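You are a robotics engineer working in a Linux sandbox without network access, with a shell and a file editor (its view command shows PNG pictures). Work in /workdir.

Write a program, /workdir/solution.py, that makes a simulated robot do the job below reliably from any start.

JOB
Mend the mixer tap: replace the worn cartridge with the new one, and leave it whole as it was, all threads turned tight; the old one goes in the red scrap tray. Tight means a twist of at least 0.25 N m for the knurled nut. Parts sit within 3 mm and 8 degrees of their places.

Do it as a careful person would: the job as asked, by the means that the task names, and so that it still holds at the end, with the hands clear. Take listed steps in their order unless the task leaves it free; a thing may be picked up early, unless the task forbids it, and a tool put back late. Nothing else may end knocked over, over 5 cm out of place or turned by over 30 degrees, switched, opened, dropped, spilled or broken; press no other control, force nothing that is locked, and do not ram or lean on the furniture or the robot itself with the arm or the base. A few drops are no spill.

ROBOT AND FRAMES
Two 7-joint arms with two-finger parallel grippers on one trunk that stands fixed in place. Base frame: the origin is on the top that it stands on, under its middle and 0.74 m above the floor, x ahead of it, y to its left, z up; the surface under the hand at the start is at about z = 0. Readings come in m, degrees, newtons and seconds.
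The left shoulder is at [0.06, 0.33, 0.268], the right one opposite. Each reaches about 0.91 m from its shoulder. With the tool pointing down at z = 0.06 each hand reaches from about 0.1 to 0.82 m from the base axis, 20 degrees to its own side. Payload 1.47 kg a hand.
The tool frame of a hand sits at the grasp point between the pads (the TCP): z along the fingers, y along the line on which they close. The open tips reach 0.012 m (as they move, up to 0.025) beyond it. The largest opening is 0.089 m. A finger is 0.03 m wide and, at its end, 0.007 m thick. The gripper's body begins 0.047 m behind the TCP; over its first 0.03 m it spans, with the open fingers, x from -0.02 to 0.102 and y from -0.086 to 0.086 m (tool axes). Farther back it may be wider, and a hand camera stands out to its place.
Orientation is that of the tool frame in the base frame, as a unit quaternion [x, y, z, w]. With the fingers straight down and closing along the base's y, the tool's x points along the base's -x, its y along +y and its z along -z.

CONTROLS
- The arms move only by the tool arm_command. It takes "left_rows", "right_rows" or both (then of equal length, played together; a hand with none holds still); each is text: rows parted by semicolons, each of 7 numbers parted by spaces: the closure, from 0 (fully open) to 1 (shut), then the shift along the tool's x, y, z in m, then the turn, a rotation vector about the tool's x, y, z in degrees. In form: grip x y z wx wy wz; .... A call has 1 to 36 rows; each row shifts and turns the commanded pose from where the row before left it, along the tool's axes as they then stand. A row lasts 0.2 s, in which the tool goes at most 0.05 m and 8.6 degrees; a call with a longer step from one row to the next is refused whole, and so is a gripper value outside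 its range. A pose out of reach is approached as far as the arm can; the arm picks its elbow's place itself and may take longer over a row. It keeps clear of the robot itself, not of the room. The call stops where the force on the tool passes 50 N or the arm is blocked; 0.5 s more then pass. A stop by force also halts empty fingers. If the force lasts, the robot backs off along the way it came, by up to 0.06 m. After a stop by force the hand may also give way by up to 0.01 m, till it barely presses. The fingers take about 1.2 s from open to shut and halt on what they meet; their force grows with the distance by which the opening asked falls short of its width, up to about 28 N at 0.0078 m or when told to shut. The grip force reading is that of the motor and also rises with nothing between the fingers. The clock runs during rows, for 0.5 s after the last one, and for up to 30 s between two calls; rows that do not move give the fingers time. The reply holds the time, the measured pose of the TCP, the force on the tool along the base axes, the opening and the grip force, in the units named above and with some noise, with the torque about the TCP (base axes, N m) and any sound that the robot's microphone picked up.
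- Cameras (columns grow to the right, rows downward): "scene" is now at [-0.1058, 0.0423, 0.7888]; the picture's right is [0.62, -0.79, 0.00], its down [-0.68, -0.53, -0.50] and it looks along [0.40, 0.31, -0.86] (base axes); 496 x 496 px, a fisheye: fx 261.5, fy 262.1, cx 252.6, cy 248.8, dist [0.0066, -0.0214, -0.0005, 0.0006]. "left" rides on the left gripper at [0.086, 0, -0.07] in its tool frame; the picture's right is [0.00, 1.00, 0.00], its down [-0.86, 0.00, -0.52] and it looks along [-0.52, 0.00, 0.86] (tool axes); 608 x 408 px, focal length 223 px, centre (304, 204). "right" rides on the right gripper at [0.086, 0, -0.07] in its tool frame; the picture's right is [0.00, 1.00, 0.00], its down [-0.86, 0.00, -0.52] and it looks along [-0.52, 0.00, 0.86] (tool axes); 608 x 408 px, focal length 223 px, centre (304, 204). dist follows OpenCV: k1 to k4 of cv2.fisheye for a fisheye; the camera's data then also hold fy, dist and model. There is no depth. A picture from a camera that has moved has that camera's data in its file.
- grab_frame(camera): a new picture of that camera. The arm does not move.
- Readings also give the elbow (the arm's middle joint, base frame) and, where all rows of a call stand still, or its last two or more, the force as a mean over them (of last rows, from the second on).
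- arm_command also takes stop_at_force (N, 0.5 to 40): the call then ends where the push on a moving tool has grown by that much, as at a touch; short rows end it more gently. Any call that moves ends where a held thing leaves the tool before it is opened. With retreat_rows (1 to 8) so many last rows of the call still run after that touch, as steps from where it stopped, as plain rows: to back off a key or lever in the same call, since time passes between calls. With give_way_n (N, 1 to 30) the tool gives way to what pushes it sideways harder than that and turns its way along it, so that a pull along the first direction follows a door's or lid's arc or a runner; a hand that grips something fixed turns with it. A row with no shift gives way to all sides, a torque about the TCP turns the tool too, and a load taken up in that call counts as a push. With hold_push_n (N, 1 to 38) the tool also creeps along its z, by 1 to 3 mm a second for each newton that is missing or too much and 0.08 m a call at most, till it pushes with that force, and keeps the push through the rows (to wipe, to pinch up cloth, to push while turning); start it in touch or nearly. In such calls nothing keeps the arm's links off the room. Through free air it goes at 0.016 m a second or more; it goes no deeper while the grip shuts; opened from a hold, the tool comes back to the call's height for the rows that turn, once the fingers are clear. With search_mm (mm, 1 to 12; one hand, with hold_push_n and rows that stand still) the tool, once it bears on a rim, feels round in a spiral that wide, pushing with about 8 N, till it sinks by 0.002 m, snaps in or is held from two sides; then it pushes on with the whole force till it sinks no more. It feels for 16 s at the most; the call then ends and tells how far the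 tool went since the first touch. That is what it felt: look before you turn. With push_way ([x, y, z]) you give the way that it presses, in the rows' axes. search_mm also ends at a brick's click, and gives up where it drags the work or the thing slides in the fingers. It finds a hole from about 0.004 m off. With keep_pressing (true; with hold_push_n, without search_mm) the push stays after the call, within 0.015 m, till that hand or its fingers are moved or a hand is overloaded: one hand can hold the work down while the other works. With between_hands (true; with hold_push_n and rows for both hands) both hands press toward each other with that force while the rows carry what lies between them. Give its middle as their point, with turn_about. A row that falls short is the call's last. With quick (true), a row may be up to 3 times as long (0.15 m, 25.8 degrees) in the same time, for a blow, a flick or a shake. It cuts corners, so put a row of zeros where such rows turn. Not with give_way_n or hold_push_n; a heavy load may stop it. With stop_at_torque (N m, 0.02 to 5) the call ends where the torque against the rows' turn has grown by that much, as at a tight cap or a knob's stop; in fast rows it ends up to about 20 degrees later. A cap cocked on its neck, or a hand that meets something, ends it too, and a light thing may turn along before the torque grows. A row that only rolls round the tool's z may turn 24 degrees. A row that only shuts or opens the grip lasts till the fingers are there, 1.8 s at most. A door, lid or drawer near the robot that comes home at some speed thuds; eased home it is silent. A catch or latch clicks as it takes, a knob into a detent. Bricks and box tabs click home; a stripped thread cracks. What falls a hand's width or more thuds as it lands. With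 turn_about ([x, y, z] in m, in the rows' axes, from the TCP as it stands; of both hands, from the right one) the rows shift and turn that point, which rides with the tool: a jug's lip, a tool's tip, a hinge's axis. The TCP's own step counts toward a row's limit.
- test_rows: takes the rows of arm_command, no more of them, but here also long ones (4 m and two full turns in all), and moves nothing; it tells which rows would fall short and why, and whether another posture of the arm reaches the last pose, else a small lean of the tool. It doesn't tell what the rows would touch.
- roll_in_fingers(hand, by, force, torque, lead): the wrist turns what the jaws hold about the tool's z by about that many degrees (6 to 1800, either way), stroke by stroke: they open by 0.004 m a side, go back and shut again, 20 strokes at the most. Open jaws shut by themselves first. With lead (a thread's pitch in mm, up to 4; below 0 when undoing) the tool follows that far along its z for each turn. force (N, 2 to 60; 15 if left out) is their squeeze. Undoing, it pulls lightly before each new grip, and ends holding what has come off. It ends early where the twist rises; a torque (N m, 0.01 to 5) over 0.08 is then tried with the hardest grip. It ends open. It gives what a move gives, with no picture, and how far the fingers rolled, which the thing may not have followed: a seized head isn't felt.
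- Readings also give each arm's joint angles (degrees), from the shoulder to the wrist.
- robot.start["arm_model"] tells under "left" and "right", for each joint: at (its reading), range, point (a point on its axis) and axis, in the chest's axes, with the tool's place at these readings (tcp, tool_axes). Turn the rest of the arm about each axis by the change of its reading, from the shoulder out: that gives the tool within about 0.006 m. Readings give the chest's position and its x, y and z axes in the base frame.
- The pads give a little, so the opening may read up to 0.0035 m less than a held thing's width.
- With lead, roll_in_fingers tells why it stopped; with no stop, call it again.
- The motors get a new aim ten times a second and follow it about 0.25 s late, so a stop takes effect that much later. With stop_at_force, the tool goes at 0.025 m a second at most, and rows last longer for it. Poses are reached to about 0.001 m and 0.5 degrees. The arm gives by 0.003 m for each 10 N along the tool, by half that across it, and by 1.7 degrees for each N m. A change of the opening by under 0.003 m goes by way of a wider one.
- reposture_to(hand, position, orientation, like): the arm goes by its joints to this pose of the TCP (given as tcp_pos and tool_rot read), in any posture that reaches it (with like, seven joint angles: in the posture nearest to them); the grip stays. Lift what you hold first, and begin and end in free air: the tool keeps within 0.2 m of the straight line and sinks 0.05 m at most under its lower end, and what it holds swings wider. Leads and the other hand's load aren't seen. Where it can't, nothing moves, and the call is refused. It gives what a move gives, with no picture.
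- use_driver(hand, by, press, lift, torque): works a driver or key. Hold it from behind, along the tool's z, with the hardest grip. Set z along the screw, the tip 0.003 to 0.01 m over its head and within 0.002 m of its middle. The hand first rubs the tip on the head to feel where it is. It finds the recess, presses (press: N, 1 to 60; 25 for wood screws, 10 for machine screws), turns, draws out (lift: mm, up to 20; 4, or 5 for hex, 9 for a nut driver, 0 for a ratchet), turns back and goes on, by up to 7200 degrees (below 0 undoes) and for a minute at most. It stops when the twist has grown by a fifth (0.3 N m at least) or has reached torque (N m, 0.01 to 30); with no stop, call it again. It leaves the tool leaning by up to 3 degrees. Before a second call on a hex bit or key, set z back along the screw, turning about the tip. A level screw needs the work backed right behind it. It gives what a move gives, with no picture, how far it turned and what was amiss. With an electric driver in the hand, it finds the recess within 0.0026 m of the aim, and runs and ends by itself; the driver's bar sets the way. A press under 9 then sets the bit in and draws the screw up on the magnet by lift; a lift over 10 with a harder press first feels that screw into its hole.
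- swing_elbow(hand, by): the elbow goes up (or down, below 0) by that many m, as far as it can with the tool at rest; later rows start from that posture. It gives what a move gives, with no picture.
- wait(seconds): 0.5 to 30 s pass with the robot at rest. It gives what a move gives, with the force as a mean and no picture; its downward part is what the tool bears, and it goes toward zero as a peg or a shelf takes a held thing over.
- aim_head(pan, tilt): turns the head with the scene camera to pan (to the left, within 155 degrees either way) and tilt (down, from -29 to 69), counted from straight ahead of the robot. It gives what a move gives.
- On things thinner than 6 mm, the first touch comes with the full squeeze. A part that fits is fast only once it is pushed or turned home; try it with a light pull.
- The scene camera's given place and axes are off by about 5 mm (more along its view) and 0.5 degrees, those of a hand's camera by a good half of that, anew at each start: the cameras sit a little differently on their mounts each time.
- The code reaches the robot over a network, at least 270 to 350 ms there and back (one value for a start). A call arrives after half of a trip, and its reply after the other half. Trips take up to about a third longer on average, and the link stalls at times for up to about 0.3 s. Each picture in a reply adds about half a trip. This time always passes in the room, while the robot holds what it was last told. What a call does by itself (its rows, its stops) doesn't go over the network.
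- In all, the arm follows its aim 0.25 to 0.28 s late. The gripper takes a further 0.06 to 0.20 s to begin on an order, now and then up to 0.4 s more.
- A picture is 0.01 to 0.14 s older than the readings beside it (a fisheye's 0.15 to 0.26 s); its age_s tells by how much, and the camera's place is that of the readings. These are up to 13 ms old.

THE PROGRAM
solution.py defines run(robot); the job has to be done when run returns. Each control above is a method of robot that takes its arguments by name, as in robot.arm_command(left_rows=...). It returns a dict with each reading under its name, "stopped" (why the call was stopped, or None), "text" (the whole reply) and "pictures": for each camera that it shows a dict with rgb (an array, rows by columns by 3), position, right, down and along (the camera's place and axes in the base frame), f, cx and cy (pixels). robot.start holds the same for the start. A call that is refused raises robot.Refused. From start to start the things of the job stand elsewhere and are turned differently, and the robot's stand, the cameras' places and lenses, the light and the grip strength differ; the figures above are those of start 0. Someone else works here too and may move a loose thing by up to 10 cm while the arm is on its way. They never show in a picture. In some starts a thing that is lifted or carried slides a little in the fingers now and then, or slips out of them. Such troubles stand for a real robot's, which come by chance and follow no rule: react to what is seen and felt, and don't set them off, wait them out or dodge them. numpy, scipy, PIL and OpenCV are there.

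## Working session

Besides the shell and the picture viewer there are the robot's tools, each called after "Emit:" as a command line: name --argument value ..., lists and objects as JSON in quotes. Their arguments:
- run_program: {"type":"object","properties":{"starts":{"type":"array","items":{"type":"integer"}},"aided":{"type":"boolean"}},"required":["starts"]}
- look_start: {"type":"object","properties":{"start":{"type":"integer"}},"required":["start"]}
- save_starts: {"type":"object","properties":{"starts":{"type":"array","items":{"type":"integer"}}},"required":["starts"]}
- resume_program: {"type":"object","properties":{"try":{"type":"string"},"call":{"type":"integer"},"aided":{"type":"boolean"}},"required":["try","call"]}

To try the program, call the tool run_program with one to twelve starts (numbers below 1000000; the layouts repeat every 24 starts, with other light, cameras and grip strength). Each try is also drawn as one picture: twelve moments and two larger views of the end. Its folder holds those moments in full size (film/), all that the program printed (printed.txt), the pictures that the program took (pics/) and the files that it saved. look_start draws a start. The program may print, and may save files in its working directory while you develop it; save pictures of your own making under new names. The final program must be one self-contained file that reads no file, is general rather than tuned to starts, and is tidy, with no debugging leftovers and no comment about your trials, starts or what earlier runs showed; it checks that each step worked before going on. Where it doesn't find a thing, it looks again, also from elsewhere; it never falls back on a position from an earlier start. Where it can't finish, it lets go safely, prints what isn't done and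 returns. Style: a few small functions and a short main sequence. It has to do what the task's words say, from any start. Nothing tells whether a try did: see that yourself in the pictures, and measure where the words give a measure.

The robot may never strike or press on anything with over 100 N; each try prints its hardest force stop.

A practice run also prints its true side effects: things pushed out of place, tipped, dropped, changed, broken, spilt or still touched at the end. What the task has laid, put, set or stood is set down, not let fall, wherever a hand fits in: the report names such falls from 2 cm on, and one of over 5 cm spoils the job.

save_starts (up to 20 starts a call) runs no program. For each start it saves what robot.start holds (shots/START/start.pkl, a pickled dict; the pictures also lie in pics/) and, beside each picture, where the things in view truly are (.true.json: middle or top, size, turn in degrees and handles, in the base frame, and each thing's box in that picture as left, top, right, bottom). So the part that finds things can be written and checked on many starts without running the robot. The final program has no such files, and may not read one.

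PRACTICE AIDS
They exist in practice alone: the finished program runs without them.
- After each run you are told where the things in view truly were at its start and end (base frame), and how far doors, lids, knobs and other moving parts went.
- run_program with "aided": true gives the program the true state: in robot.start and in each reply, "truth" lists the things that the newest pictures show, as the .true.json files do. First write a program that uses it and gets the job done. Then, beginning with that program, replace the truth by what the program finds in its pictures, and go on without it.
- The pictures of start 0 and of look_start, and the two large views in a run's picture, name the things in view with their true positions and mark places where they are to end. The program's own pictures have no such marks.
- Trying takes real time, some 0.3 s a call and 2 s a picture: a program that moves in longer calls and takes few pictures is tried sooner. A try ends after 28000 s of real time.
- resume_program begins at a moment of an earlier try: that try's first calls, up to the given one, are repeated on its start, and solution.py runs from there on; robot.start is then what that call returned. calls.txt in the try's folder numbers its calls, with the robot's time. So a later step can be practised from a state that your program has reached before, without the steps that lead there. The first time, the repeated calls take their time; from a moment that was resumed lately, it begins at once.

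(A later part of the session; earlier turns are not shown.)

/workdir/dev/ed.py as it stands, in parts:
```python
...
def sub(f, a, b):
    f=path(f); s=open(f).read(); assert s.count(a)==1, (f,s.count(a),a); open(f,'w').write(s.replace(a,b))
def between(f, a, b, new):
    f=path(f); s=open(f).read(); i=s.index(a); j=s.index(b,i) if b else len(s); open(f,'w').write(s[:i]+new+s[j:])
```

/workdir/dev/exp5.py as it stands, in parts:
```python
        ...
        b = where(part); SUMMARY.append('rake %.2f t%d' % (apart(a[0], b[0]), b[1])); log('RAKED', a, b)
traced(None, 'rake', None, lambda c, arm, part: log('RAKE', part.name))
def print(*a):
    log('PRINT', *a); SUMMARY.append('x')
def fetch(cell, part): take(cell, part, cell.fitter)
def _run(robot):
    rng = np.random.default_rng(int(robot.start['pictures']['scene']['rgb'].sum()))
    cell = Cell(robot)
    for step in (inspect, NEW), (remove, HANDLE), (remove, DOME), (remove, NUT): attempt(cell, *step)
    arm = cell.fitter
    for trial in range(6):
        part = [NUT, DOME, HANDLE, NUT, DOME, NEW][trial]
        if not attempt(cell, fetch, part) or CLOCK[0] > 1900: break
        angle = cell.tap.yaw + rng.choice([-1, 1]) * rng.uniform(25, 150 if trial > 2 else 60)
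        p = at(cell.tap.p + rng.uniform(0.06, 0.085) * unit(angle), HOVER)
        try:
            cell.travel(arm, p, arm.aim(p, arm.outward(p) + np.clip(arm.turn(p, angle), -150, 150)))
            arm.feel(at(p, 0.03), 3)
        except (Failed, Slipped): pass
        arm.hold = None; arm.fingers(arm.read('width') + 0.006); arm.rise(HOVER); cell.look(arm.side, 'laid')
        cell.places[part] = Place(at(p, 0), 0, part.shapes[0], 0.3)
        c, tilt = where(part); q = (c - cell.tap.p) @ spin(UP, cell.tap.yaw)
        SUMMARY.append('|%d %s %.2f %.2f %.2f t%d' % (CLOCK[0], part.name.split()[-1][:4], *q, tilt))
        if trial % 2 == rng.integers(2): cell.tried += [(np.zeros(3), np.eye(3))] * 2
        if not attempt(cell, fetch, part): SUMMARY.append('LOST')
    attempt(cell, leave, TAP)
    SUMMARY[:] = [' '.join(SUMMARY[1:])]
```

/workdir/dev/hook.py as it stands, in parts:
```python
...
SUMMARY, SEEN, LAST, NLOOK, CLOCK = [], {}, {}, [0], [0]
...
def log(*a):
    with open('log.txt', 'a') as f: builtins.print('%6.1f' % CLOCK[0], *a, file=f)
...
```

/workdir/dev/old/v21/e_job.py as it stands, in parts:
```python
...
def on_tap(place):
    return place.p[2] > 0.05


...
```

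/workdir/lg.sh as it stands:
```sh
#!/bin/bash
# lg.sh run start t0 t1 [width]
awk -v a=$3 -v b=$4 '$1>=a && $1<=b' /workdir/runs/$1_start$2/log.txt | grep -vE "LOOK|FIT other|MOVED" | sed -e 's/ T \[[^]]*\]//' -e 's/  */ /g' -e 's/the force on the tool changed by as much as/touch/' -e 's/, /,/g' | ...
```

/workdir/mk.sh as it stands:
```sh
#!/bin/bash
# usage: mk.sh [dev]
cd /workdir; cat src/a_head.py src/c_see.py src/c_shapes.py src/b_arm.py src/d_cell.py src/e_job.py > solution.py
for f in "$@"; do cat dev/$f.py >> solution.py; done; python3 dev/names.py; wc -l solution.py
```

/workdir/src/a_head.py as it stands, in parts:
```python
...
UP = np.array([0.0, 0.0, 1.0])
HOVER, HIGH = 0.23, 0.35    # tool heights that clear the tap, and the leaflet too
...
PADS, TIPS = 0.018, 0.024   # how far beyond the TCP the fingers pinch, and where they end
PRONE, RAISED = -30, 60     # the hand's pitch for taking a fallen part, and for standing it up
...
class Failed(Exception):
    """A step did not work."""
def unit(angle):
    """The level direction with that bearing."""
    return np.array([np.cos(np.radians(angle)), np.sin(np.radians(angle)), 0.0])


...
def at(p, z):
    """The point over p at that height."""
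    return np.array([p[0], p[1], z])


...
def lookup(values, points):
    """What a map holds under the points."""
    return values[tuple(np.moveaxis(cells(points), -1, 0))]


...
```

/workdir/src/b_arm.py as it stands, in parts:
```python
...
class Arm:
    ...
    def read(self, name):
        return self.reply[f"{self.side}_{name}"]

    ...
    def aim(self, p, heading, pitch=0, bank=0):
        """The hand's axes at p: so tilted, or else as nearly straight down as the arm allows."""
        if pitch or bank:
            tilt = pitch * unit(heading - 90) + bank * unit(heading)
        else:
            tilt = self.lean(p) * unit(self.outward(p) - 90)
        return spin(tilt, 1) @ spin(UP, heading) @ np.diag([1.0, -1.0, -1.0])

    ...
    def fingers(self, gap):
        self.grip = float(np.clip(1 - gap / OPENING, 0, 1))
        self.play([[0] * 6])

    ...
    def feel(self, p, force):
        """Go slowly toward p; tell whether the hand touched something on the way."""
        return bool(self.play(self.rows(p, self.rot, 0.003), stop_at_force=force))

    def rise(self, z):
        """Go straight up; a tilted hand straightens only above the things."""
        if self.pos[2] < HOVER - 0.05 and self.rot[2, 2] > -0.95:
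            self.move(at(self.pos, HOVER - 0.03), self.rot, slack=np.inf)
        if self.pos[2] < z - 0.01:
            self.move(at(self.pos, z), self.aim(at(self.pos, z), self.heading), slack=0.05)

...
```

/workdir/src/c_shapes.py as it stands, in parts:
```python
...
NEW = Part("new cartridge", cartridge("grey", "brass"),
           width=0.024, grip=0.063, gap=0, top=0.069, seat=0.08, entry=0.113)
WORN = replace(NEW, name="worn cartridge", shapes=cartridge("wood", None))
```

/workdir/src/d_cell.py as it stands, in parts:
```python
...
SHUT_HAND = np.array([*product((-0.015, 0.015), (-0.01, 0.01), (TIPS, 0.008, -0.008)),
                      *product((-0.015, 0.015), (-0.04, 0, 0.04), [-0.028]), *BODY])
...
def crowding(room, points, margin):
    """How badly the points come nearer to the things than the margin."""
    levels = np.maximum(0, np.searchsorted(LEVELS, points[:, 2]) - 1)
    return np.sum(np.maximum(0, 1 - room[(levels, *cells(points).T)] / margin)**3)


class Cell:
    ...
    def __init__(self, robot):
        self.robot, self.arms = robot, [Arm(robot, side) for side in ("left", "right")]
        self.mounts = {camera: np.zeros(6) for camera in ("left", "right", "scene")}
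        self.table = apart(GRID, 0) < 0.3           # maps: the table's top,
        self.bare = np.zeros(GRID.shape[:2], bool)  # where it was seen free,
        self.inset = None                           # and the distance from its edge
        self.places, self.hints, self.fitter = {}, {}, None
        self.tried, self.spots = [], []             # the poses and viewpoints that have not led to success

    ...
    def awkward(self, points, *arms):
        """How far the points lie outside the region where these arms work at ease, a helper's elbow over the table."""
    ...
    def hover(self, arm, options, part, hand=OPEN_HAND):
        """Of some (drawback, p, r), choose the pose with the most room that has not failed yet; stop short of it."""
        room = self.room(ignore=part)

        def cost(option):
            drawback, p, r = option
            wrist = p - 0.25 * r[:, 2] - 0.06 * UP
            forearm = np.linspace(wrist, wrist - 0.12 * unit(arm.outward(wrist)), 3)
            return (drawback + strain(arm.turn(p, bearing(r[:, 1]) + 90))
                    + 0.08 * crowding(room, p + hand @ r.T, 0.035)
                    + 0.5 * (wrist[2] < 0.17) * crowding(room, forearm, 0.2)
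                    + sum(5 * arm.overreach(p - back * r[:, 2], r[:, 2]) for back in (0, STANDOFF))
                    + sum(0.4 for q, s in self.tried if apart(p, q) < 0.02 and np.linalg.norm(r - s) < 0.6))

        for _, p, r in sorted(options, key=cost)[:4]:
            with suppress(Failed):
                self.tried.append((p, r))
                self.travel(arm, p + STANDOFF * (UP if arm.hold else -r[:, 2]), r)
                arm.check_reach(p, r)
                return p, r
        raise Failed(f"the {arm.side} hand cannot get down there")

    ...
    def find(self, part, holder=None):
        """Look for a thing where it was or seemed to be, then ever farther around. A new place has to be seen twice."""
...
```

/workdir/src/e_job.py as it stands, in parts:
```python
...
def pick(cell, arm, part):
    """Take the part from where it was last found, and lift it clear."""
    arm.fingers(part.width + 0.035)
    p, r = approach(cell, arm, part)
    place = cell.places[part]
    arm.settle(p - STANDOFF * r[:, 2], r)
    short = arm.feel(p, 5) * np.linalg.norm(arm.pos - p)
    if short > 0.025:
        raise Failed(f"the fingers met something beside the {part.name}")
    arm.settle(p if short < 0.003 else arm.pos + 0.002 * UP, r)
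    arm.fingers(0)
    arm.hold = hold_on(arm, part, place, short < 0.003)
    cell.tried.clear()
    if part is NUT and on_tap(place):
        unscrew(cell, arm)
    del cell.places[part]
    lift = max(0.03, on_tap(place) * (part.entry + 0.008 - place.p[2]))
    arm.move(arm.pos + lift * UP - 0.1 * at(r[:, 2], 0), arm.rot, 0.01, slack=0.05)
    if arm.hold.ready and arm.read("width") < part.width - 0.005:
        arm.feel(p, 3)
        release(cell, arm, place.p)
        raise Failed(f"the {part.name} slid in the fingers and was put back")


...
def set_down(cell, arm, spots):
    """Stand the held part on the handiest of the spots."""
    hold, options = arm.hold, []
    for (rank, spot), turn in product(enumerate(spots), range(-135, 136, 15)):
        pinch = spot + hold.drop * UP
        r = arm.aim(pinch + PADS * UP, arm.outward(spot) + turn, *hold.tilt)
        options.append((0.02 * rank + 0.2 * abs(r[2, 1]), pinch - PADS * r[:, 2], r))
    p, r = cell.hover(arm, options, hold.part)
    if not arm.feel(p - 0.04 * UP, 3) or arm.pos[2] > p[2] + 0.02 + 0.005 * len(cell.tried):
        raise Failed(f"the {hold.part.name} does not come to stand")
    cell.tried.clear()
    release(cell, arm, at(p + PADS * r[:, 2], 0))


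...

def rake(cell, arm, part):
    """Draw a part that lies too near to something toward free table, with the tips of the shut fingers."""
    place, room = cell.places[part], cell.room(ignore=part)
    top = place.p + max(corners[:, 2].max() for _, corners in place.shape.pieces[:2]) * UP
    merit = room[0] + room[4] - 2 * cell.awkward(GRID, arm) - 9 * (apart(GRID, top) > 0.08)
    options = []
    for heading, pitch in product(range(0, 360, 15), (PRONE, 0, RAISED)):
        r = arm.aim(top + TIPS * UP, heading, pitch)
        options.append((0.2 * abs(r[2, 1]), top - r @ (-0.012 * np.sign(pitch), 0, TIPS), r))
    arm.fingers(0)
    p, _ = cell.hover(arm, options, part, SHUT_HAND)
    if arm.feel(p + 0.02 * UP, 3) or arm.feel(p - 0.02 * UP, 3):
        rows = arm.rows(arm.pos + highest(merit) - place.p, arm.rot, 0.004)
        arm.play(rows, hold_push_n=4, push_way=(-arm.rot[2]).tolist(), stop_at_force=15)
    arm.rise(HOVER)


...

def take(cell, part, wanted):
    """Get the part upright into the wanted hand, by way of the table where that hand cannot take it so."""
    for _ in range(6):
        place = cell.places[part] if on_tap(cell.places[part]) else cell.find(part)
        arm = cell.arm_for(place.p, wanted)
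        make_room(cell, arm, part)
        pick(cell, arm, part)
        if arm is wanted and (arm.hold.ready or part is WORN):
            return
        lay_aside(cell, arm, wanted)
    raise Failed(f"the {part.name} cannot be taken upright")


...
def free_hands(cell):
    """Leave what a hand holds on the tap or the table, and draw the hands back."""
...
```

View /workdir/v/m.png

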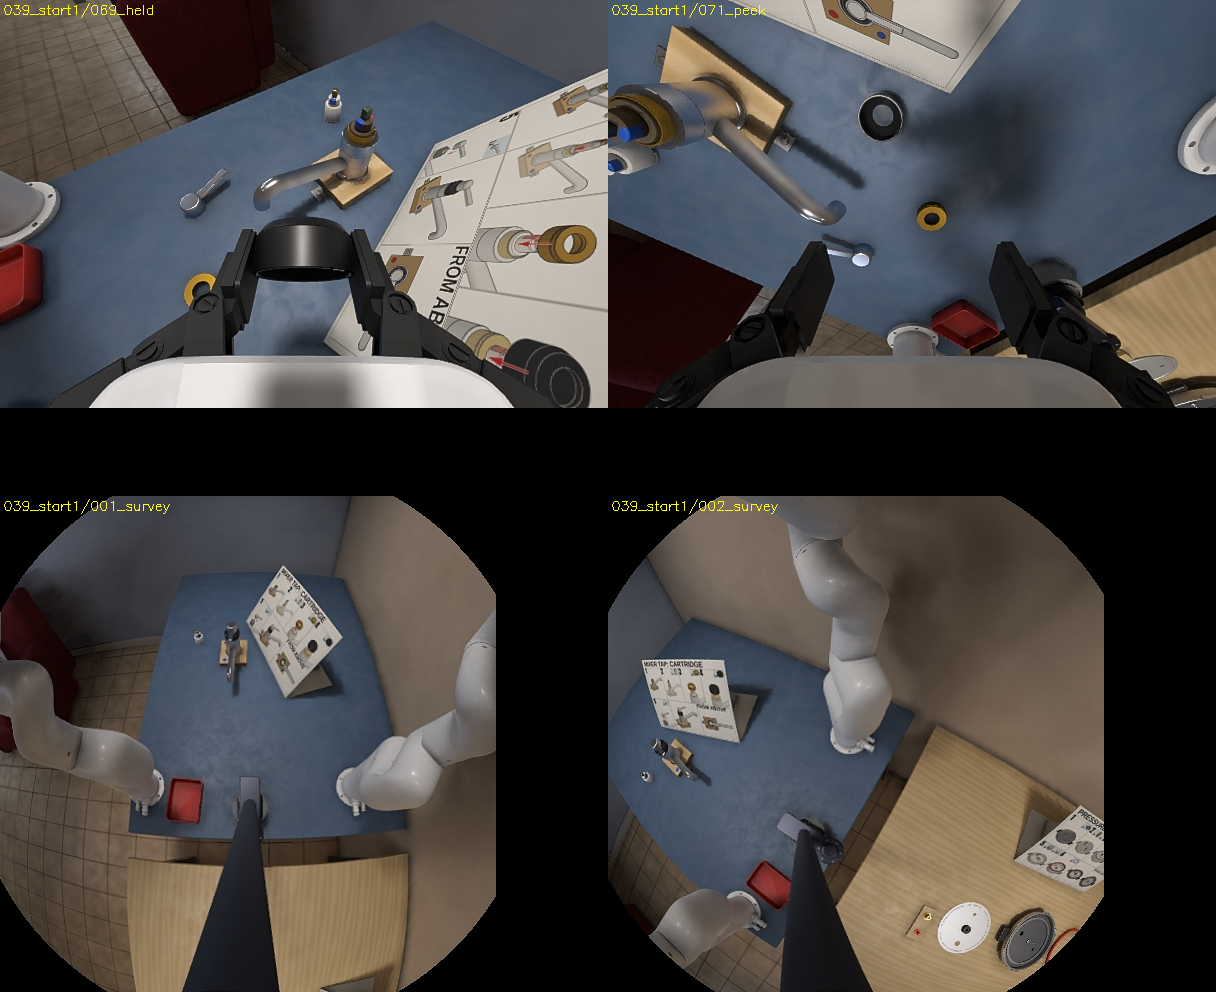

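```bash
cd /workdir; ./lg.sh 039 17 1560 1870 170 | grep -E "HELD|PRINT|SEARCH|TRUE|FIT|feel" | head -50; grep -E "LOOK" runs/039_start17/log.txt | awk '$1>=1780 && $1<=1830'; echo; ./lg.sh 039 14 1590 2100 170 | grep -E "HELD|PRINT|SEARCH|TRUE|FIT|feel" | head -70;  grep -E "LOOK" runs/039_start14/log.txt | awk '$1>=1590 && $1<=1640'
```

```text
1575.1 FIT score 0.13 shape 0 at [0.2316 0.471 0. ] err [-10.4 13. ] yaw -37.0 tilt 90
1575.1 FIT score 0.47 shape 1 at [0.2431 0.4578 0. ] err [ 1.1 -0.2] yaw -88.2 tilt 90
1575.1 FIT score 0.13 shape 2 at [0.2315 0.4727 0. ] err [-10.5 14.7] yaw -37.0 tilt 90
1583.3 feel l [0.2485,0.4512,0.0396] h -56.2 lean 30.2 F [0.5,0.4,-0.4] w 0.0822 J [-40 -15 30 169 -31 40 -40] 
1589.5 HELD knurled nut in tool [14.2 0. 45.4] centre [-1.6 -0.1 17.6] yaw err -93.3 tilt 90 tilt (60,0)
1610.7 feel l [0.2286,0.4767,0.0247] h -53.1 lean 60.0 F [0.2,-0.2,0.6] w 0.0479 J [ -53 19 -24 149 49 74 -175] stopped in row 19 (left hand): touch 
1623.4 SEARCH knurled nut score 0.55 shape 0 at [0.2384 0.4655 0. ] err [1.4 0.5] yaw -64.0
1633.2 FIT score 0.58 shape 0 at [0.2379 0.4654 0. ] err [0.9 0.4] yaw -64.0
1633.2 FIT score 0.23 shape 1 at [0.2503 0.4721 0. ] err [13.3 7.1] yaw 145.4
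1633.2 FIT score 0.29 shape 2 at [0.2375 0.4652 0. ] err [0.5 0.2] yaw -64.0
1638.7 feel l [0.2386,0.4653,0.0236] h 30.1 lean 0.2 F [1.1,0.2,0.4] w 0.0828 J [-34 -19 -4 178 -3 21 -4] 
1649.5 HELD knurled nut in tool [-1.5 0.4 26.3] centre [-1.5 0.4 17.3] yaw err -64.0 tilt 0 tilt (0,0)
1661.2 feel l [0.2678,0.0144,0.0253] h -86.3 lean 0.1 F [0.1,-0.1,1.2] w 0.0473 J [ 53 7 2 148 -1 24 -28] stopped in row 17 (left hand): touch 
1669.3 SEARCH trim dome score 0.50 shape 0 at [0.2999 0.2783 0. ] err [0.9 1.3] yaw -37.0
1679.0 FIT score 0.02 shape 0 at [0.3084 0.2626 0. ] err [-16.6 51.6] yaw -35.0
1679.0 FIT score 0.02 shape 1 at [0.3117 0.2639 0. ] err [-13.3 52.9] yaw 164.4
1679.0 FIT score 0.01 shape 2 at [0.3139 0.2642 0. ] err [-11.1 53.2] yaw -35.0
1679.0 PRINT fetch trim dome: the trim dome is not where it was
1685.8 SEARCH trim dome score 0.54 shape 0 at [0.3259 0.2125 0. ] err [0.9 1.5] yaw -35.0
1688.5 SEARCH trim dome score 0.44 shape 0 at [0.3259 0.2127 0. ] err [0.9 1.7] yaw -35.0
1700.8 FIT score 0.39 shape 0 at [0.3254 0.2117 0. ] err [0.4 0.7] yaw -35.0
1700.8 FIT score 0.19 shape 1 at [0.3293 0.2212 0. ] err [ 4.3 10.2] yaw -140.0
1700.8 FIT score 0.17 shape 2 at [0.327 0.2177 0. ] err [2. 6.7] yaw -35.0
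1708.9 feel l [0.3252,0.2116,0.0261] h 60.0 lean 0.4 F [-0.4,0.0,-0.2] w 0.0888 J [ 20 -6 3 165 1 21 83] 
1729.1 feel l [0.1113,0.1656,0.1223] h 141.0 lean 0.1 F [0.8,0.1,0.3] w 0.054 J [ 74 -67 -1 180 -1 67 -145] 
1735.5 feel l [0.1103,0.1642,0.0476] h 141.0 lean 0.2 F [0.3,-0.6,-0.1] w 0.054 J [ 117 -96 -80 181 -80 95 -100] stopped in row 27 (left hand): touch 
1744.3 SEARCH trim dome score 0.27 shape 1 at [0.1091 0.1693 0. ] err [0.1 0.3] yaw 10.9 tilt 34
1756.3 FIT score 0.13 shape 0 at [0.1096 0.1697 0. ] err [0.6 0.7] yaw -116.0 tilt 34
1756.3 FIT score 0.14 shape 1 at [0.1022 0.172 0. ] err [-6.8 3. ] yaw 52.8 tilt 34
1756.3 FIT score 0.25 shape 2 at [0.1125 0.1688 0. ] err [ 3.5 -0.2] yaw -116.0 tilt 34
1771.5 FIT score 0.10 shape 0 at [0.1469 0.1841 0. ] err [37.9 15.1] yaw -116.0 tilt 34
1771.5 FIT score 0.13 shape 1 at [0.0882 0.167 0. ] err [-20.8 -2. ] yaw 25.2 tilt 34
1771.5 FIT score 0.10 shape 2 at [0.1003 0.1681 0. ] err [-8.7 -0.9] yaw -116.0 tilt 34
1779.7 feel l [0.0921,0.1651,0.03] h 195.2 lean 30.1 F [-0.5,-1.3,1.1] w 0.089 J [ 81 -24 31 178 -18 41 -40] 
1786.3 PRINT fetch trim dome: the trim dome slipped from the fingers
1803.9 feel l [0.1653,0.1202,0.1468] h -89.7 lean 0.2 F [-0.6,0.3,-0.1] w 0.0321 J [ 62 -45 1 167 0 57 -27] 
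1805.7 TRUE {'name': 'trim dome','centre': [0.122,0.177,0.027],'size': [0.054,0.054,0.028],'yaw': 104.0,'tilt': 37,'foot_top_z': [-0.005,0.06]}
1809.8 SEARCH trim dome score 0.27 shape 1 at [0.1222 0.1771 0. ] err [0.2 0.1] yaw 17.2 tilt 37
1812.3 SEARCH trim dome score 0.15 shape 1 at [0.1228 0.1772 0. ] err [0.8 0.2] yaw 29.8 tilt 37
1815.4 SEARCH trim dome score 0.11 shape 1 at [0.1231 0.1778 0. ] err [1.1 0.8] yaw 23.5 tilt 37
1820.6 SEARCH trim dome score 0.09 shape 1 at [0.1239 0.1791 0. ] err [1.9 2.1] yaw 68.5 tilt 37
1826.0 SEARCH trim dome score 0.06 shape 1 at [-0.0078 0.329 0. ] err [-129.8 152. ] yaw -10.9 tilt 37
1836.8 SEARCH trim dome score 0.13 shape 1 at [-0.1233 0.041 0. ] err [-245.3 -136. ] yaw -18.4 tilt 37
1840.8 SEARCH trim dome score 0.06 shape 1 at [0.0093 0.2752 0. ] err [-112.7 98.2] yaw -20.2 tilt 37
1845.6 SEARCH trim dome score 0.13 shape 2 at [-0.0289 0.09 0. ] err [-150.9 -87. ] yaw -104.0 tilt 37
1849.6 SEARCH trim dome score 0.06 shape 1 at [0.2 0.0702 0. ] err [ 78. -106.8] yaw 164.1 tilt 37
1854.3 SEARCH trim dome score 0.05 shape 1 at [-0.0042 0.3754 0. ] err [-126.2 198.4] yaw 179.8 tilt 37
1859.3 SEARCH trim dome score 0.08 shape 1 at [0.1559 0.0476 0. ] err [ 33.9 -129.4] yaw 140.4 tilt 37
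1859.3 PRINT fetch trim dome: the trim dome is nowhere to be seen
1863.8 SEARCH trim dome score 0.10 shape 1 at [0.2312 0.1244 0. ] err [109.2 -52.6] yaw -104.0 tilt 37
1805.7 LOOK 100 pressed
1809.8 LOOK 101 peek
1812.3 LOOK 102 peek
1815.4 LOOK 103 peek
1820.6 LOOK 104 peek
1826.0 LOOK 105 peek

1594.5 feel r [0.0664,-0.173,0.0628] h 221.5 lean 1.1 F [-0.4,-0.2,-0.2] w 0.0529 J [ 133 -115 -79 181 -77 116 -85] 
1602.8 SEARCH trim dome score 0.11 shape 1 at [ 0.064 -0.1799 0. ] err [-1. -0.9] yaw 63.0 tilt 37
1606.2 SEARCH trim dome score 0.07 shape 1 at [-0.1042 -0.0247 0. ] err [-169.2 154.3] yaw 109.9 tilt 37
1610.0 SEARCH trim dome score 0.15 shape 1 at [ 0.0903 -0.1816 0. ] err [25.3 -2.6] yaw 137.4 tilt 37
1615.6 SEARCH trim dome score 0.07 shape 1 at [-0.0023 -0.3466 0. ] err [ -67.3 -167.6] yaw 41.1 tilt 37
1621.9 SEARCH trim dome score 0.17 shape 1 at [ 0.0037 -0.0644 0. ] err [-61.3 114.6] yaw -147.0 tilt 37
1627.5 SEARCH trim dome score 0.10 shape 1 at [ 0.0102 -0.3685 0. ] err [ -54.8 -189.5] yaw 43.6 tilt 37
1631.6 SEARCH trim dome score 0.13 shape 1 at [ 0.0731 -0.1972 0. ] err [ 8.1 -18.2] yaw 72.4 tilt 37
1636.4 SEARCH trim dome score 0.10 shape 1 at [-0.0244 -0.0579 0. ] err [-89.4 121.1] yaw 104.2 tilt 37
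1641.1 SEARCH trim dome score 0.12 shape 1 at [-0.0466 -0.0456 0. ] err [-111.6 133.4] yaw 98.0 tilt 37
1647.7 SEARCH trim dome score 0.07 shape 1 at [-0.0023 -0.3643 0. ] err [ -67.3 -185.3] yaw 51.8 tilt 37
1647.7 PRINT fetch trim dome: the trim dome is nowhere to be seen
1653.5 SEARCH trim dome score 0.09 shape 1 at [ 0.085 -0.1816 0. ] err [20. -2.6] yaw 144.2 tilt 37
1657.6 SEARCH trim dome score 0.07 shape 1 at [ 0.164 -0.156 0. ] err [99. 23.] yaw -157.6 tilt 37
1661.9 SEARCH trim dome score 0.23 shape 2 at [ 0.0509 -0.1748 0. ] err [-14.1 4.2] yaw -157.0 tilt 37
1677.4 FIT score 0.14 shape 0 at [ 0.0734 -0.1816 0. ] err [ 8.4 -2.6] yaw -157.0 tilt 37
1677.4 FIT score 0.12 shape 1 at [ 0.056 -0.1862 0. ] err [-9. -7.2] yaw 64.9 tilt 37
1677.4 FIT score 0.13 shape 2 at [ 0.069 -0.1799 0. ] err [ 4. -0.9] yaw -157.0 tilt 37
1683.2 feel r [0.068,-0.1631,0.0733] h 210.8 lean 14.7 F [0.5,-0.4,2.2] w 0.0891 J [ 89 -35 -1 174 -2 56 -119] stopped in row 4 (right hand): touch 
1683.2 PRINT fetch trim dome: the fingers met something beside the trim dome
1690.6 SEARCH trim dome score 0.14 shape 1 at [ 0.0643 -0.1794 0. ] err [-0.7 -0.4] yaw 61.8 tilt 37
1693.7 SEARCH trim dome score 0.07 shape 1 at [-0.0863 -0.0237 0. ] err [-151.3 155.3] yaw 104.2 tilt 37
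1700.0 SEARCH trim dome score 0.07 shape 1 at [-0.0045 -0.3494 0. ] err [ -69.5 -170.4] yaw 38.6 tilt 37
1705.5 SEARCH trim dome score 0.15 shape 1 at [ 0.0908 -0.1816 0. ] err [25.8 -2.6] yaw 137.4 tilt 37
1710.3 SEARCH trim dome score 0.08 shape 1 at [-0.0147 -0.3377 0. ] err [ -79.7 -158.7] yaw 26.1 tilt 37
1716.4 SEARCH trim dome score 0.17 shape 1 at [ 0.0032 -0.0646 0. ] err [-61.8 114.4] yaw -147.6 tilt 37
1720.7 SEARCH trim dome score 0.15 shape 1 at [ 0.0735 -0.1986 0. ] err [ 8.5 -19.6] yaw 85.5 tilt 37
1724.6 SEARCH trim dome score 0.10 shape 1 at [-0.0221 -0.0554 0. ] err [-87.1 123.6] yaw 94.9 tilt 37
1728.9 SEARCH trim dome score 0.10 shape 2 at [-0.052 -0.0424 0. ] err [-117. 136.6] yaw -157.0 tilt 37
1735.4 SEARCH trim dome score 0.08 shape 1 at [-0.0018 -0.3594 0. ] err [ -66.8 -180.4] yaw 49.9 tilt 37
1735.4 PRINT fetch trim dome: the trim dome is nowhere to be seen
1741.1 SEARCH trim dome score 0.09 shape 1 at [ 0.0846 -0.1818 0. ] err [19.6 -2.8] yaw 144.2 tilt 37
1744.5 SEARCH trim dome score 0.07 shape 1 at [ 0.1646 -0.1555 0. ] err [99.6 23.5] yaw -157.0 tilt 37
1750.2 SEARCH trim dome score 0.11 shape 1 at [ 0.0123 -0.3726 0. ] err [ -52.7 -193.6] yaw 41.8 tilt 37
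1755.2 SEARCH trim dome score 0.23 shape 1 at [ 0.0888 -0.1796 0. ] err [23.8 -0.6] yaw -157.6 tilt 37
1782.3 FIT score 0.13 shape 0 at [ 0.0928 -0.1933 0. ] err [ 27.8 -14.3] yaw -157.0 tilt 37
1782.3 FIT score 0.15 shape 1 at [ 0.0579 -0.1765 0. ] err [-7.1 2.5] yaw 144.9 tilt 37
1782.3 FIT score 0.10 shape 2 at [ 0.0811 -0.19 0. ] err [ 16.1 -11. ] yaw -157.0 tilt 37
1791.7 feel r [0.0498,-0.1715,0.0398] h 176.0 lean 30.1 F [0.1,-0.4,0.1] w 0.0887 J [100 -28 27 178 -14 46 -40] 
1798.3 PRINT fetch trim dome: the trim dome slipped from the fingers
1816.5 feel r [0.1132,-0.1318,0.147] h 101.0 lean 0.0 F [0.6,-0.6,-0.7] w 0.0317 J [ 73 -55 1 172 1 63 -27] 
1818.3 TRUE {'name': 'trim dome','centre': [0.075,-0.186,0.028],'size': [0.054,0.054,0.028],'yaw': 169.0,'tilt': 41,'foot_top_z': [-0.007,0.063]}
1822.8 SEARCH trim dome score 0.05 shape 1 at [-0.053 -0.3041 0. ] err [-128. -118.1] yaw -178.4 tilt 41
1826.0 SEARCH trim dome score 0.09 shape 1 at [-0.0799 0.022 0. ] err [-154.9 208. ] yaw -78.4 tilt 41
1832.3 SEARCH trim dome score 0.06 shape 1 at [ 0.0771 -0.3854 0. ] err [ 2.1 -199.4] yaw 147.2 tilt 41
1837.9 SEARCH trim dome score 0.13 shape 1 at [ 0.0858 -0.188 0. ] err [10.8 -2. ] yaw 91.0 tilt 41
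1842.0 SEARCH trim dome score 0.17 shape 1 at [ 0.0037 -0.0638 0. ] err [-71.3 122.2] yaw -161.5 tilt 41
1847.4 SEARCH trim dome score 0.09 shape 1 at [-0.0051 -0.3394 0. ] err [ -80.1 -153.4] yaw -134.0 tilt 41
1852.2 SEARCH trim dome score 0.12 shape 1 at [ 0.0847 -0.2028 0. ] err [ 9.7 -16.8] yaw 74.1 tilt 41
1856.5 SEARCH trim dome score 0.11 shape 1 at [-0.0459 -0.0462 0. ] err [-120.9 139.8] yaw 90.4 tilt 41
1860.7 SEARCH trim dome score 0.11 shape 1 at [-0.0238 -0.0566 0. ] err [-98.8 129.4] yaw 88.5 tilt 41
1867.0 SEARCH trim dome score 0.09 shape 1 at [-0.0025 -0.3623 0. ] err [ -77.5 -176.3] yaw 41.6 tilt 41
1867.0 PRINT fetch trim dome: the trim dome is nowhere to be seen
1885.0 feel r [0.1149,-0.1318,0.1462] h 101.1 lean 0.1 F [1.1,-0.2,0.3] w 0.0317 J [ 73 -55 1 172 1 63 -27] 
1886.9 TRUE {'name': 'trim dome','centre': [0.075,-0.186,0.028],'size': [0.054,0.054,0.028],'yaw': 169.0,'tilt': 41,'foot_top_z': [-0.007,0.063]}
1890.9 SEARCH trim dome score 0.11 shape 1 at [ 0.0943 -0.1851 0. ] err [19.3 0.9] yaw 135.4 tilt 41
1894.5 SEARCH trim dome score 0.11 shape 1 at [-0.0782 0.0065 0. ] err [-153.2 192.5] yaw -79.0 tilt 41
1900.4 SEARCH trim dome score 0.11 shape 1 at [ 0.008 -0.371 0. ] err [ -67. -185.] yaw 18.5 tilt 41
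1905.5 SEARCH trim dome score 0.24 shape 1 at [ 0.0809 -0.1859 0. ] err [5.9 0.1] yaw 46.6 tilt 41
1909.4 SEARCH trim dome score 0.22 shape 1 at [ 0.081 -0.1851 0. ] err [6. 0.9] yaw 62.2 tilt 41
1924.6 FIT score 0.14 shape 0 at [ 0.0758 -0.1798 0. ] err [0.8 6.2] yaw -169.0 tilt 41
1924.6 FIT score 0.10 shape 1 at [ 0.0706 -0.1918 0. ] err [-4.4 -5.8] yaw 64.1 tilt 41
1924.6 FIT score 0.17 shape 2 at [ 0.0761 -0.1845 0. ] err [1.1 1.5] yaw -169.0 tilt 41
1940.6 FIT score 0.07 shape 0 at [ 0.1393 -0.2019 0. ] err [ 64.3 -15.9] yaw -169.0 tilt 41
1940.6 FIT score 0.17 shape 1 at [ 0.0524 -0.1744 0. ] err [-22.6 11.6] yaw -64.0 tilt 41
1940.6 FIT score 0.06 shape 2 at [ 0.1266 -0.1998 0. ] err [ 51.6 -13.8] yaw -169.0 tilt 41
1981.7 PRINT fetch trim dome: the right hand cannot get down there
1988.1 SEARCH trim dome score 0.06 shape 1 at [-0.0212 -0.3034 0. ] err [ -96.2 -117.4] yaw 94.1 tilt 41
1991.9 SEARCH trim dome score 0.07 shape 1 at [-0.0977 -0.0241 0. ] err [-172.7 161.9] yaw 94.8 tilt 41
1998.9 SEARCH trim dome score 0.07 shape 1 at [-0.0043 -0.3549 0. ] err [ -79.3 -168.9] yaw 29.1 tilt 41
1598.0 LOOK 82 laid
1602.8 LOOK 83 peek
1606.2 LOOK 84 peek
1610.0 LOOK 85 peek
1615.6 LOOK 86 peek
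1621.9 LOOK 87 peek
1627.5 LOOK 88 peek
1631.6 LOOK 89 peek
1636.4 LOOK 90 peek
```

```bash
cd /workdir; mkdir -p dev/old/v35 && cp src/* dev/old/v35/
cat > /tmp/e.py <<'EOF'
exec(open('/workdir/dev/ed.py').read())
between('job', 'def rake(cell', 'def take(cell', '''def shove(cell, arm, part):
    """Push a part that lies too near to something toward free table, with the tips of the shut fingers."""
    place, room, options = cell.places[part], cell.room(ignore=part)[0], []
    for way, turn, pitch in product(range(0, 360, 15), range(0, 360, 90), (0, PRONE)):
        path = place.p + np.outer((0.02, 0.04, 0.06), unit(way))
        tips = place.p - 0.045 * unit(way) + 0.008 * UP
        r = arm.aim(tips + TIPS * UP, way + turn, pitch)
        options.append((np.sum(2 * cell.awkward(path, arm) - 5 * lookup(room, path)), tips - TIPS * r[:, 2], r))
    arm.fingers(0)
    p, r = cell.hover(arm, options, part, SHUT_HAND)
    arm.feel(p, 3)
    arm.feel(arm.pos + 1.8 * at(place.p - p - TIPS * r[:, 2], 0.001), 6)
    arm.rise(HOVER)


def make_room(cell, arm, part):
    """Shove a low part that the hand has failed to get at, and find it again."""
    place = cell.places[part]
    tall = on_tap(place) or place.upright and part in (NEW, WORN)
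    if len(cell.tried) > 2 and not tall and lookup(cell.room(ignore=part)[0], place.p) < 0.07:
        with suppress(Failed):
            shove(cell, arm, part)
        free_hands(cell)
        cell.find(part)


''')
sub('job', '''short < 0.003)
    cell.tried.clear()
''', '''short < 0.003)
    del cell.tried[:-1]
''')
sub('job', '''p[2] + 0.02 + 0.005 * len(cell.tried):
        raise Failed(f"the {hold.part.name} does not come to stand")
    cell.tried.clear()
''', '''p[2] + min(0.04, 0.015 + 0.005 * len(cell.tried)):
        raise Failed(f"the {hold.part.name} does not come to stand")
    del cell.tried[:-1]
''')
sub('cell', '''0.08 * crowding(room, p + hand @ r.T, 0.035)''', '''0.08 * crowding(room, p + hand @ r.T, 0.05 if arm.hold else 0.035)''')
sub('cell', '''# the poses and viewpoints that have not led to success''', '''# the poses and viewpoints used since the last success''')
sub('cell', '''choose the pose with the most room that has not failed yet; stop short of it."""''', '''choose the pose with the most room not tried lately; stop short of it."""''')
EOF
cat dev/ed.py; python3 /tmp/e.py; grep -n "def take" -B3 -A3 src/e_job.py; sed -i "s/traced(None, 'rake'/traced(None, 'shove'/" dev/exp5.py; ./mk.sh hook exp5; awk 'length>120' src/*.py
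```

```text
import os
os.chdir('/workdir')
def path(f): return f if '/' in f else 'src/'+[x for x in os.listdir('src') if x.endswith(f+'.py')][0]
def sub(f, a, b):
    f=path(f); s=open(f).read(); assert s.count(a)==1, (f,s.count(a),a); open(f,'w').write(s.replace(a,b))
def between(f, a, b, new):
    f=path(f); s=open(f).read(); i=s.index(a); j=s.index(b,i) if b else len(s); open(f,'w').write(s[:i]+new+s[j:])
145-        cell.find(part)
146-
147-
148:def take(cell, part, wanted):
149-    """Get the part upright into the wanted hand, by way of the table where that hand cannot take it so."""
150-    for _ in range(6):
151-        place = cell.places[part] if on_tap(cell.places[part]) else cell.find(part)
unused: ['b_unused']
1295 solution.py
```

```bash
cd /workdir; sed -i 's/CLOCK\[0\] > 1900/CLOCK[0] > 1150/; s/if trial % 2 == rng.integers(2): cell.tried/if rng.integers(2) < 2: cell.tried/' dev/exp5.py
python3 - <<'EOF'
s=open('/workdir/dev/exp5.py').read()
s=s.replace("    log('PRINT', *a); SUMMARY.append('x')\n","    log('PRINT', *a); SUMMARY.append('x')\n    if CLOCK[0] > 1600: raise KeyboardInterrupt\n")
open('/workdir/dev/exp5.py','w').write(s)
EOF
./mk.sh hook exp5
```

```text
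unused: ['b_unused']
1296 solution.py
```

Emit:
run_program --starts '[104,1,4,12,17,14,20,7]' --aided true

```text
start 104: the program ran to its end; ended at 1257 s after 560 calls; force stops 1, the hardest at 50 N; side effects: none; picture: runs/040_start104/film.png
truly, at the start (base frame, m): new cartridge middle [0.17, 0.006, 0.035], turned -15.0 degrees; tap handle middle [0.274, -0.224, 0.15], turned -45.0 degrees; trim dome middle [0.251, -0.202, 0.117], turned -45.0 degrees; scrap top [0.555, -0.69, 0.004], turned -49.0 degrees; leaflet middle [0.425, 0.023, 0.133], turned -40.0 degrees; red scrap tray middle [0.555, -0.69, 0.015], turned -49.0 degrees
truly, at the end (base frame, m): new cartridge middle [0.17, 0.006, 0.035], turned -15.0 degrees; tap handle middle [0.442, -0.477, 0.017], turned -21.0 degrees; knurled nut middle [0.276, -0.4, 0.008], turned -157.0 degrees; trim dome middle [0.509, -0.352, 0.014], turned 52.0 degrees; worn cartridge middle [0.251, -0.202, 0.115], turned -45.0 degrees; scrap top [0.555, -0.69, 0.004], turned -49.0 degrees
['x |382 nut 0.04 0.05 0.02 t46 rake 0.00 t49 |566 dome 0.04 -0.07 0.03 t33 rake 0.01 t43 x x x |921 hand 0.22 -0.00 0.01 t90 |1113 nut -0.07 0.05 0.02 t34 rake 0.03 t33'] cpu 79 t 1256

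start 1: the program ran to its end; ended at 1190 s after 531 calls; force stops 0; side effects: none; picture: runs/040_start1/film.png
truly, at the start (base frame, m): new cartridge middle [0.654, 0.209, 0.035], turned -145.0 degrees; tap handle middle [0.548, 0.065, 0.15], turned -180.0 degrees; trim dome middle [0.58, 0.065, 0.117], turned 180.0 degrees; scrap top [0.02, 0.195, 0.004], turned 176.0 degrees; leaflet middle [0.606, -0.14, 0.133], turned -160.0 degrees
truly, at the end (base frame, m): new cartridge middle [0.654, 0.209, 0.035], turned -145.0 degrees; tap handle middle [0.294, 0.143, 0.017], turned -138.0 degrees; knurled nut middle [0.217, -0.106, 0.008], turned -2.0 degrees; trim dome middle [0.265, 0.017, 0.014], turned -122.0 degrees; worn cartridge middle [0.58, 0.065, 0.115], turned 179.0 degrees; scrap top [0.02, 0.195, 0.004], turned 176.0 degrees
['|355 nut 0.03 0.06 0.02 t47 rake 0.07 t0 x rake 0.00 t0 x rake 0.04 t0 x rake 0.02 t0 x rake 0.00 t0 x |852 dome 0.15 0.05 0.01 t180 rake 0.03 t180 x'] cpu 58 t 1190

start 4: the program ran to its end; ended at 1573 s after 713 calls; force stops 1, the hardest at 50 N; side effects: none; picture: runs/040_start4/film.png
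truly, at the start (base frame, m): new cartridge middle [0.307, -0.24, 0.035], turned -2.0 degrees; tap handle middle [0.165, -0.148, 0.15], turned 90.0 degrees; trim dome middle [0.165, -0.18, 0.117], turned 90.0 degrees; scrap top [0.295, 0.38, 0.004], turned 86.0 degrees
truly, at the end (base frame, m): new cartridge middle [0.307, -0.24, 0.035], turned -1.0 degrees; tap handle middle [0.291, 0.103, 0.017], turned 62.0 degrees; knurled nut middle [0.136, -0.099, 0.024], turned 168.0 degrees; trim dome middle [0.293, -0.118, 0.014], turned 48.0 degrees; worn cartridge middle [0.165, -0.18, 0.115], turned 90.0 degrees; scrap top [0.295, 0.38, 0.004], turned 86.0 degrees
['|322 nut 0.05 0.06 0.02 t41 rake 0.02 t36 x x x x x x x x x x x x LOST |1051 dome 0.04 -0.07 0.03 t31 rake 0.03 t27 x rake 0.02 t25 x x'] cpu 161 t 1573

start 12: the program ran to its end; ended at 1729 s after 678 calls; force stops 0; side effects: none; picture: runs/040_start12/film.png
truly, at the start (base frame, m): new cartridge middle [0.072, -0.09, 0.035], turned 177.0 degrees; tap handle middle [0.235, -0.152, 0.15], turned -90.0 degrees; trim dome middle [0.235, -0.12, 0.117], turned -90.0 degrees; leaflet middle [0.544, -0.181, 0.133], turned -70.0 degrees
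truly, at the end (base frame, m): new cartridge middle [0.072, -0.09, 0.035], turned 177.0 degrees; tap handle middle [0.18, -0.115, 0.025], turned 117.0 degrees; knurled nut middle [0.326, 0.204, 0.008], turned 49.0 degrees; trim dome middle [0.314, -0.406, 0.014], turned 168.0 degrees; worn cartridge middle [0.236, -0.12, 0.115], turned -90.0 degrees; scrap top [0.105, -0.68, 0.004], turned -94.0 degrees
['tap err [1.2 0.2] 0.2', 'x', '|351 nut 0.09 0.09 0.01 t180', 'rake 0.00 t180', '|650 dome 0.03 -0.09 0.01 t180', 'rake 0.01 t180', '|994 hand -0.00 -0.06 0.03 t43', 'x', 'x', 'x', 'x', 'x', 'rake 0.00 t43', 'x', 'ABORT'] cpu 397 t 1727

start 17: the program ran to its end; ended at 1622 s after 703 calls; force stops 1, the hardest at 50 N; side effects: mt worn is still touched; picture: runs/040_start17/film.png
truly, at the start (base frame, m): new cartridge middle [0.317, 0.132, 0.035], turned 178.0 degrees; tap handle middle [0.165, 0.152, 0.15], turned 90.0 degrees; trim dome middle [0.165, 0.12, 0.117], turned 90.0 degrees; scrap top [0.295, 0.68, 0.004], turned 86.0 degrees; red scrap tray middle [0.295, 0.68, 0.015], turned 86.0 degrees
truly, at the end (base frame, m): new cartridge middle [0.317, 0.132, 0.035], turned 178.0 degrees; tap handle middle [0.232, -0.054, 0.017], turned 114.0 degrees; knurled nut middle [0.13, 0.181, 0.023], turned 97.0 degrees; trim dome middle [0.299, 0.279, 0.014], turned 138.0 degrees; leaflet middle [-0.194, 0.199, 0.133], turned 97.0 degrees
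['tap err [0.1 0.7] -0.1', 'x', '|331 nut 0.07 0.05 0.02 t33', 'rake 0.01 t42', 'x', 'rake 0.00 t42', 'x', 'rake 0.00 t47', 'x', 'rake 0.00 t47', 'x', 'rake 0.00 t47', 'x', 'rake 0.00 t47', 'x', 'rake 0.00 t49', 'x', 'rake 0.00 t47', 'x', 'rake 0.00 t47', 'x', 'rake 0.00 t47', 'x', 'rake 0.00 t47', '1489 REFUSED', '1489 REFUSED', '1489 REFUSED', 'x', 'rake 0.00 t48', 'x', 'ABORT'] cpu 55 t 1621

start 14: the program ran to its end; ended at 1234 s after 558 calls; force stops 1, the hardest at 50 N; side effects: none; picture: runs/040_start14/film.png
truly, at the start (base frame, m): new cartridge middle [0.184, -0.313, 0.035], turned -112.0 degrees; tap handle middle [0.115, -0.098, 0.15], turned 90.0 degrees; trim dome middle [0.115, -0.13, 0.117], turned 90.0 degrees
truly, at the end (base frame, m): new cartridge middle [0.184, -0.313, 0.035], turned -112.0 degrees; tap handle middle [0.227, 0.076, 0.017], turned -112.0 degrees; knurled nut middle [0.019, -0.052, 0.008], turned -70.0 degrees; trim dome middle [0.246, -0.052, 0.014], turned 127.0 degrees; worn cartridge middle [0.115, -0.13, 0.115], turned 91.0 degrees; scrap top [0.245, 0.43, 0.004], turned 86.0 degrees
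['x |330 nut 0.07 0.09 0.01 t180 x x x x x 600 REFUSED 600 REFUSED 600 REFUSED x 657 REFUSED 657 REFUSED 657 REFUSED x 686 LEANT 699 REFUSED 699 REFUSED 699 REFUSED x 730 REFUSED 730 REFUSED 746 REFUSED 746 REFUSED 746 REFUSED x 786 REFUSED x x 934 REFUSED 934 REFUSED 934 REFUSED x LOST |991 dome 0.11 -0.13 0.01 t180'] cpu 165 t 1234

start 20: the program ran to its end; ended at 1265 s after 582 calls; force stops 0; side effects: none; picture: runs/040_start20/film.png
truly, at the start (base frame, m): new cartridge middle [0.311, 0.219, 0.035], turned 67.0 degrees; tap handle middle [0.185, -0.002, 0.15], turned -90.0 degrees; trim dome middle [0.185, 0.03, 0.117], turned -90.0 degrees; leaflet middle [0.533, 0.043, 0.133], turned -109.0 degrees
truly, at the end (base frame, m): new cartridge middle [0.311, 0.219, 0.035], turned 67.0 degrees; tap handle middle [0.364, 0.356, 0.017], turned -21.0 degrees; knurled nut middle [0.338, -0.287, 0.008], turned -92.0 degrees; trim dome middle [0.328, 0.074, 0.014], turned -137.0 degrees; worn cartridge middle [0.185, 0.03, 0.115], turned -91.0 degrees; scrap top [0.055, -0.53, 0.004], turned -94.0 degrees
['|330 nut 0.05 -0.06 0.02 t39 rake 0.00 t45 x rake 0.01 t47 x rake 0.00 t48 x 581 REFUSED 581 REFUSED 581 REFUSED rake 0.03 t51 x rake 0.00 t52 x rake 0.01 t36 |943 dome 0.08 0.10 0.01 t180 rake 0.08 t180 x rake 0.00 t180'] cpu 61 t 1265

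start 7: the program ran to its end; ended at 1548 s after 725 calls; force stops 0; side effects: none; picture: runs/040_start7/film.png
truly, at the start (base frame, m): new cartridge middle [0.703, 0.023, 0.035], turned -96.0 degrees; tap handle middle [0.548, 0.065, 0.15], turned 180.0 degrees; trim dome middle [0.58, 0.065, 0.117], turned 180.0 degrees; scrap top [0.02, 0.195, 0.004], turned 176.0 degrees; leaflet middle [0.564, -0.177, 0.133], turned 163.0 degrees
truly, at the end (base frame, m): new cartridge middle [0.703, 0.023, 0.035], turned -96.0 degrees; tap handle middle [0.316, 0.177, 0.017], turned 52.0 degrees; knurled nut middle [0.3, -0.034, 0.008], turned 123.0 degrees; trim dome middle [0.897, -0.482, 0.027], turned -92.0 degrees; worn cartridge middle [0.58, 0.065, 0.115], turned 179.0 degrees; scrap top [0.02, 0.195, 0.004], turned 176.0 degrees
['|348 nut 0.02 -0.10 0.01 t180 rake 0.00 t180 x x |644 dome -0.28 0.40 0.03 t90 x x x x x x x x 1286 REFUSED 1286 REFUSED 1286 REFUSED x 1356 REFUSED 1356 REFUSED 1356 REFUSED x 1392 LEANT 1394 LEANT 1396 LEANT 1423 REFUSED 1423 REFUSED 1423 REFUSED x 1489 REFUSED 1489 REFUSED 1489 REFUSED x LOST'] cpu 242 t 1548
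```

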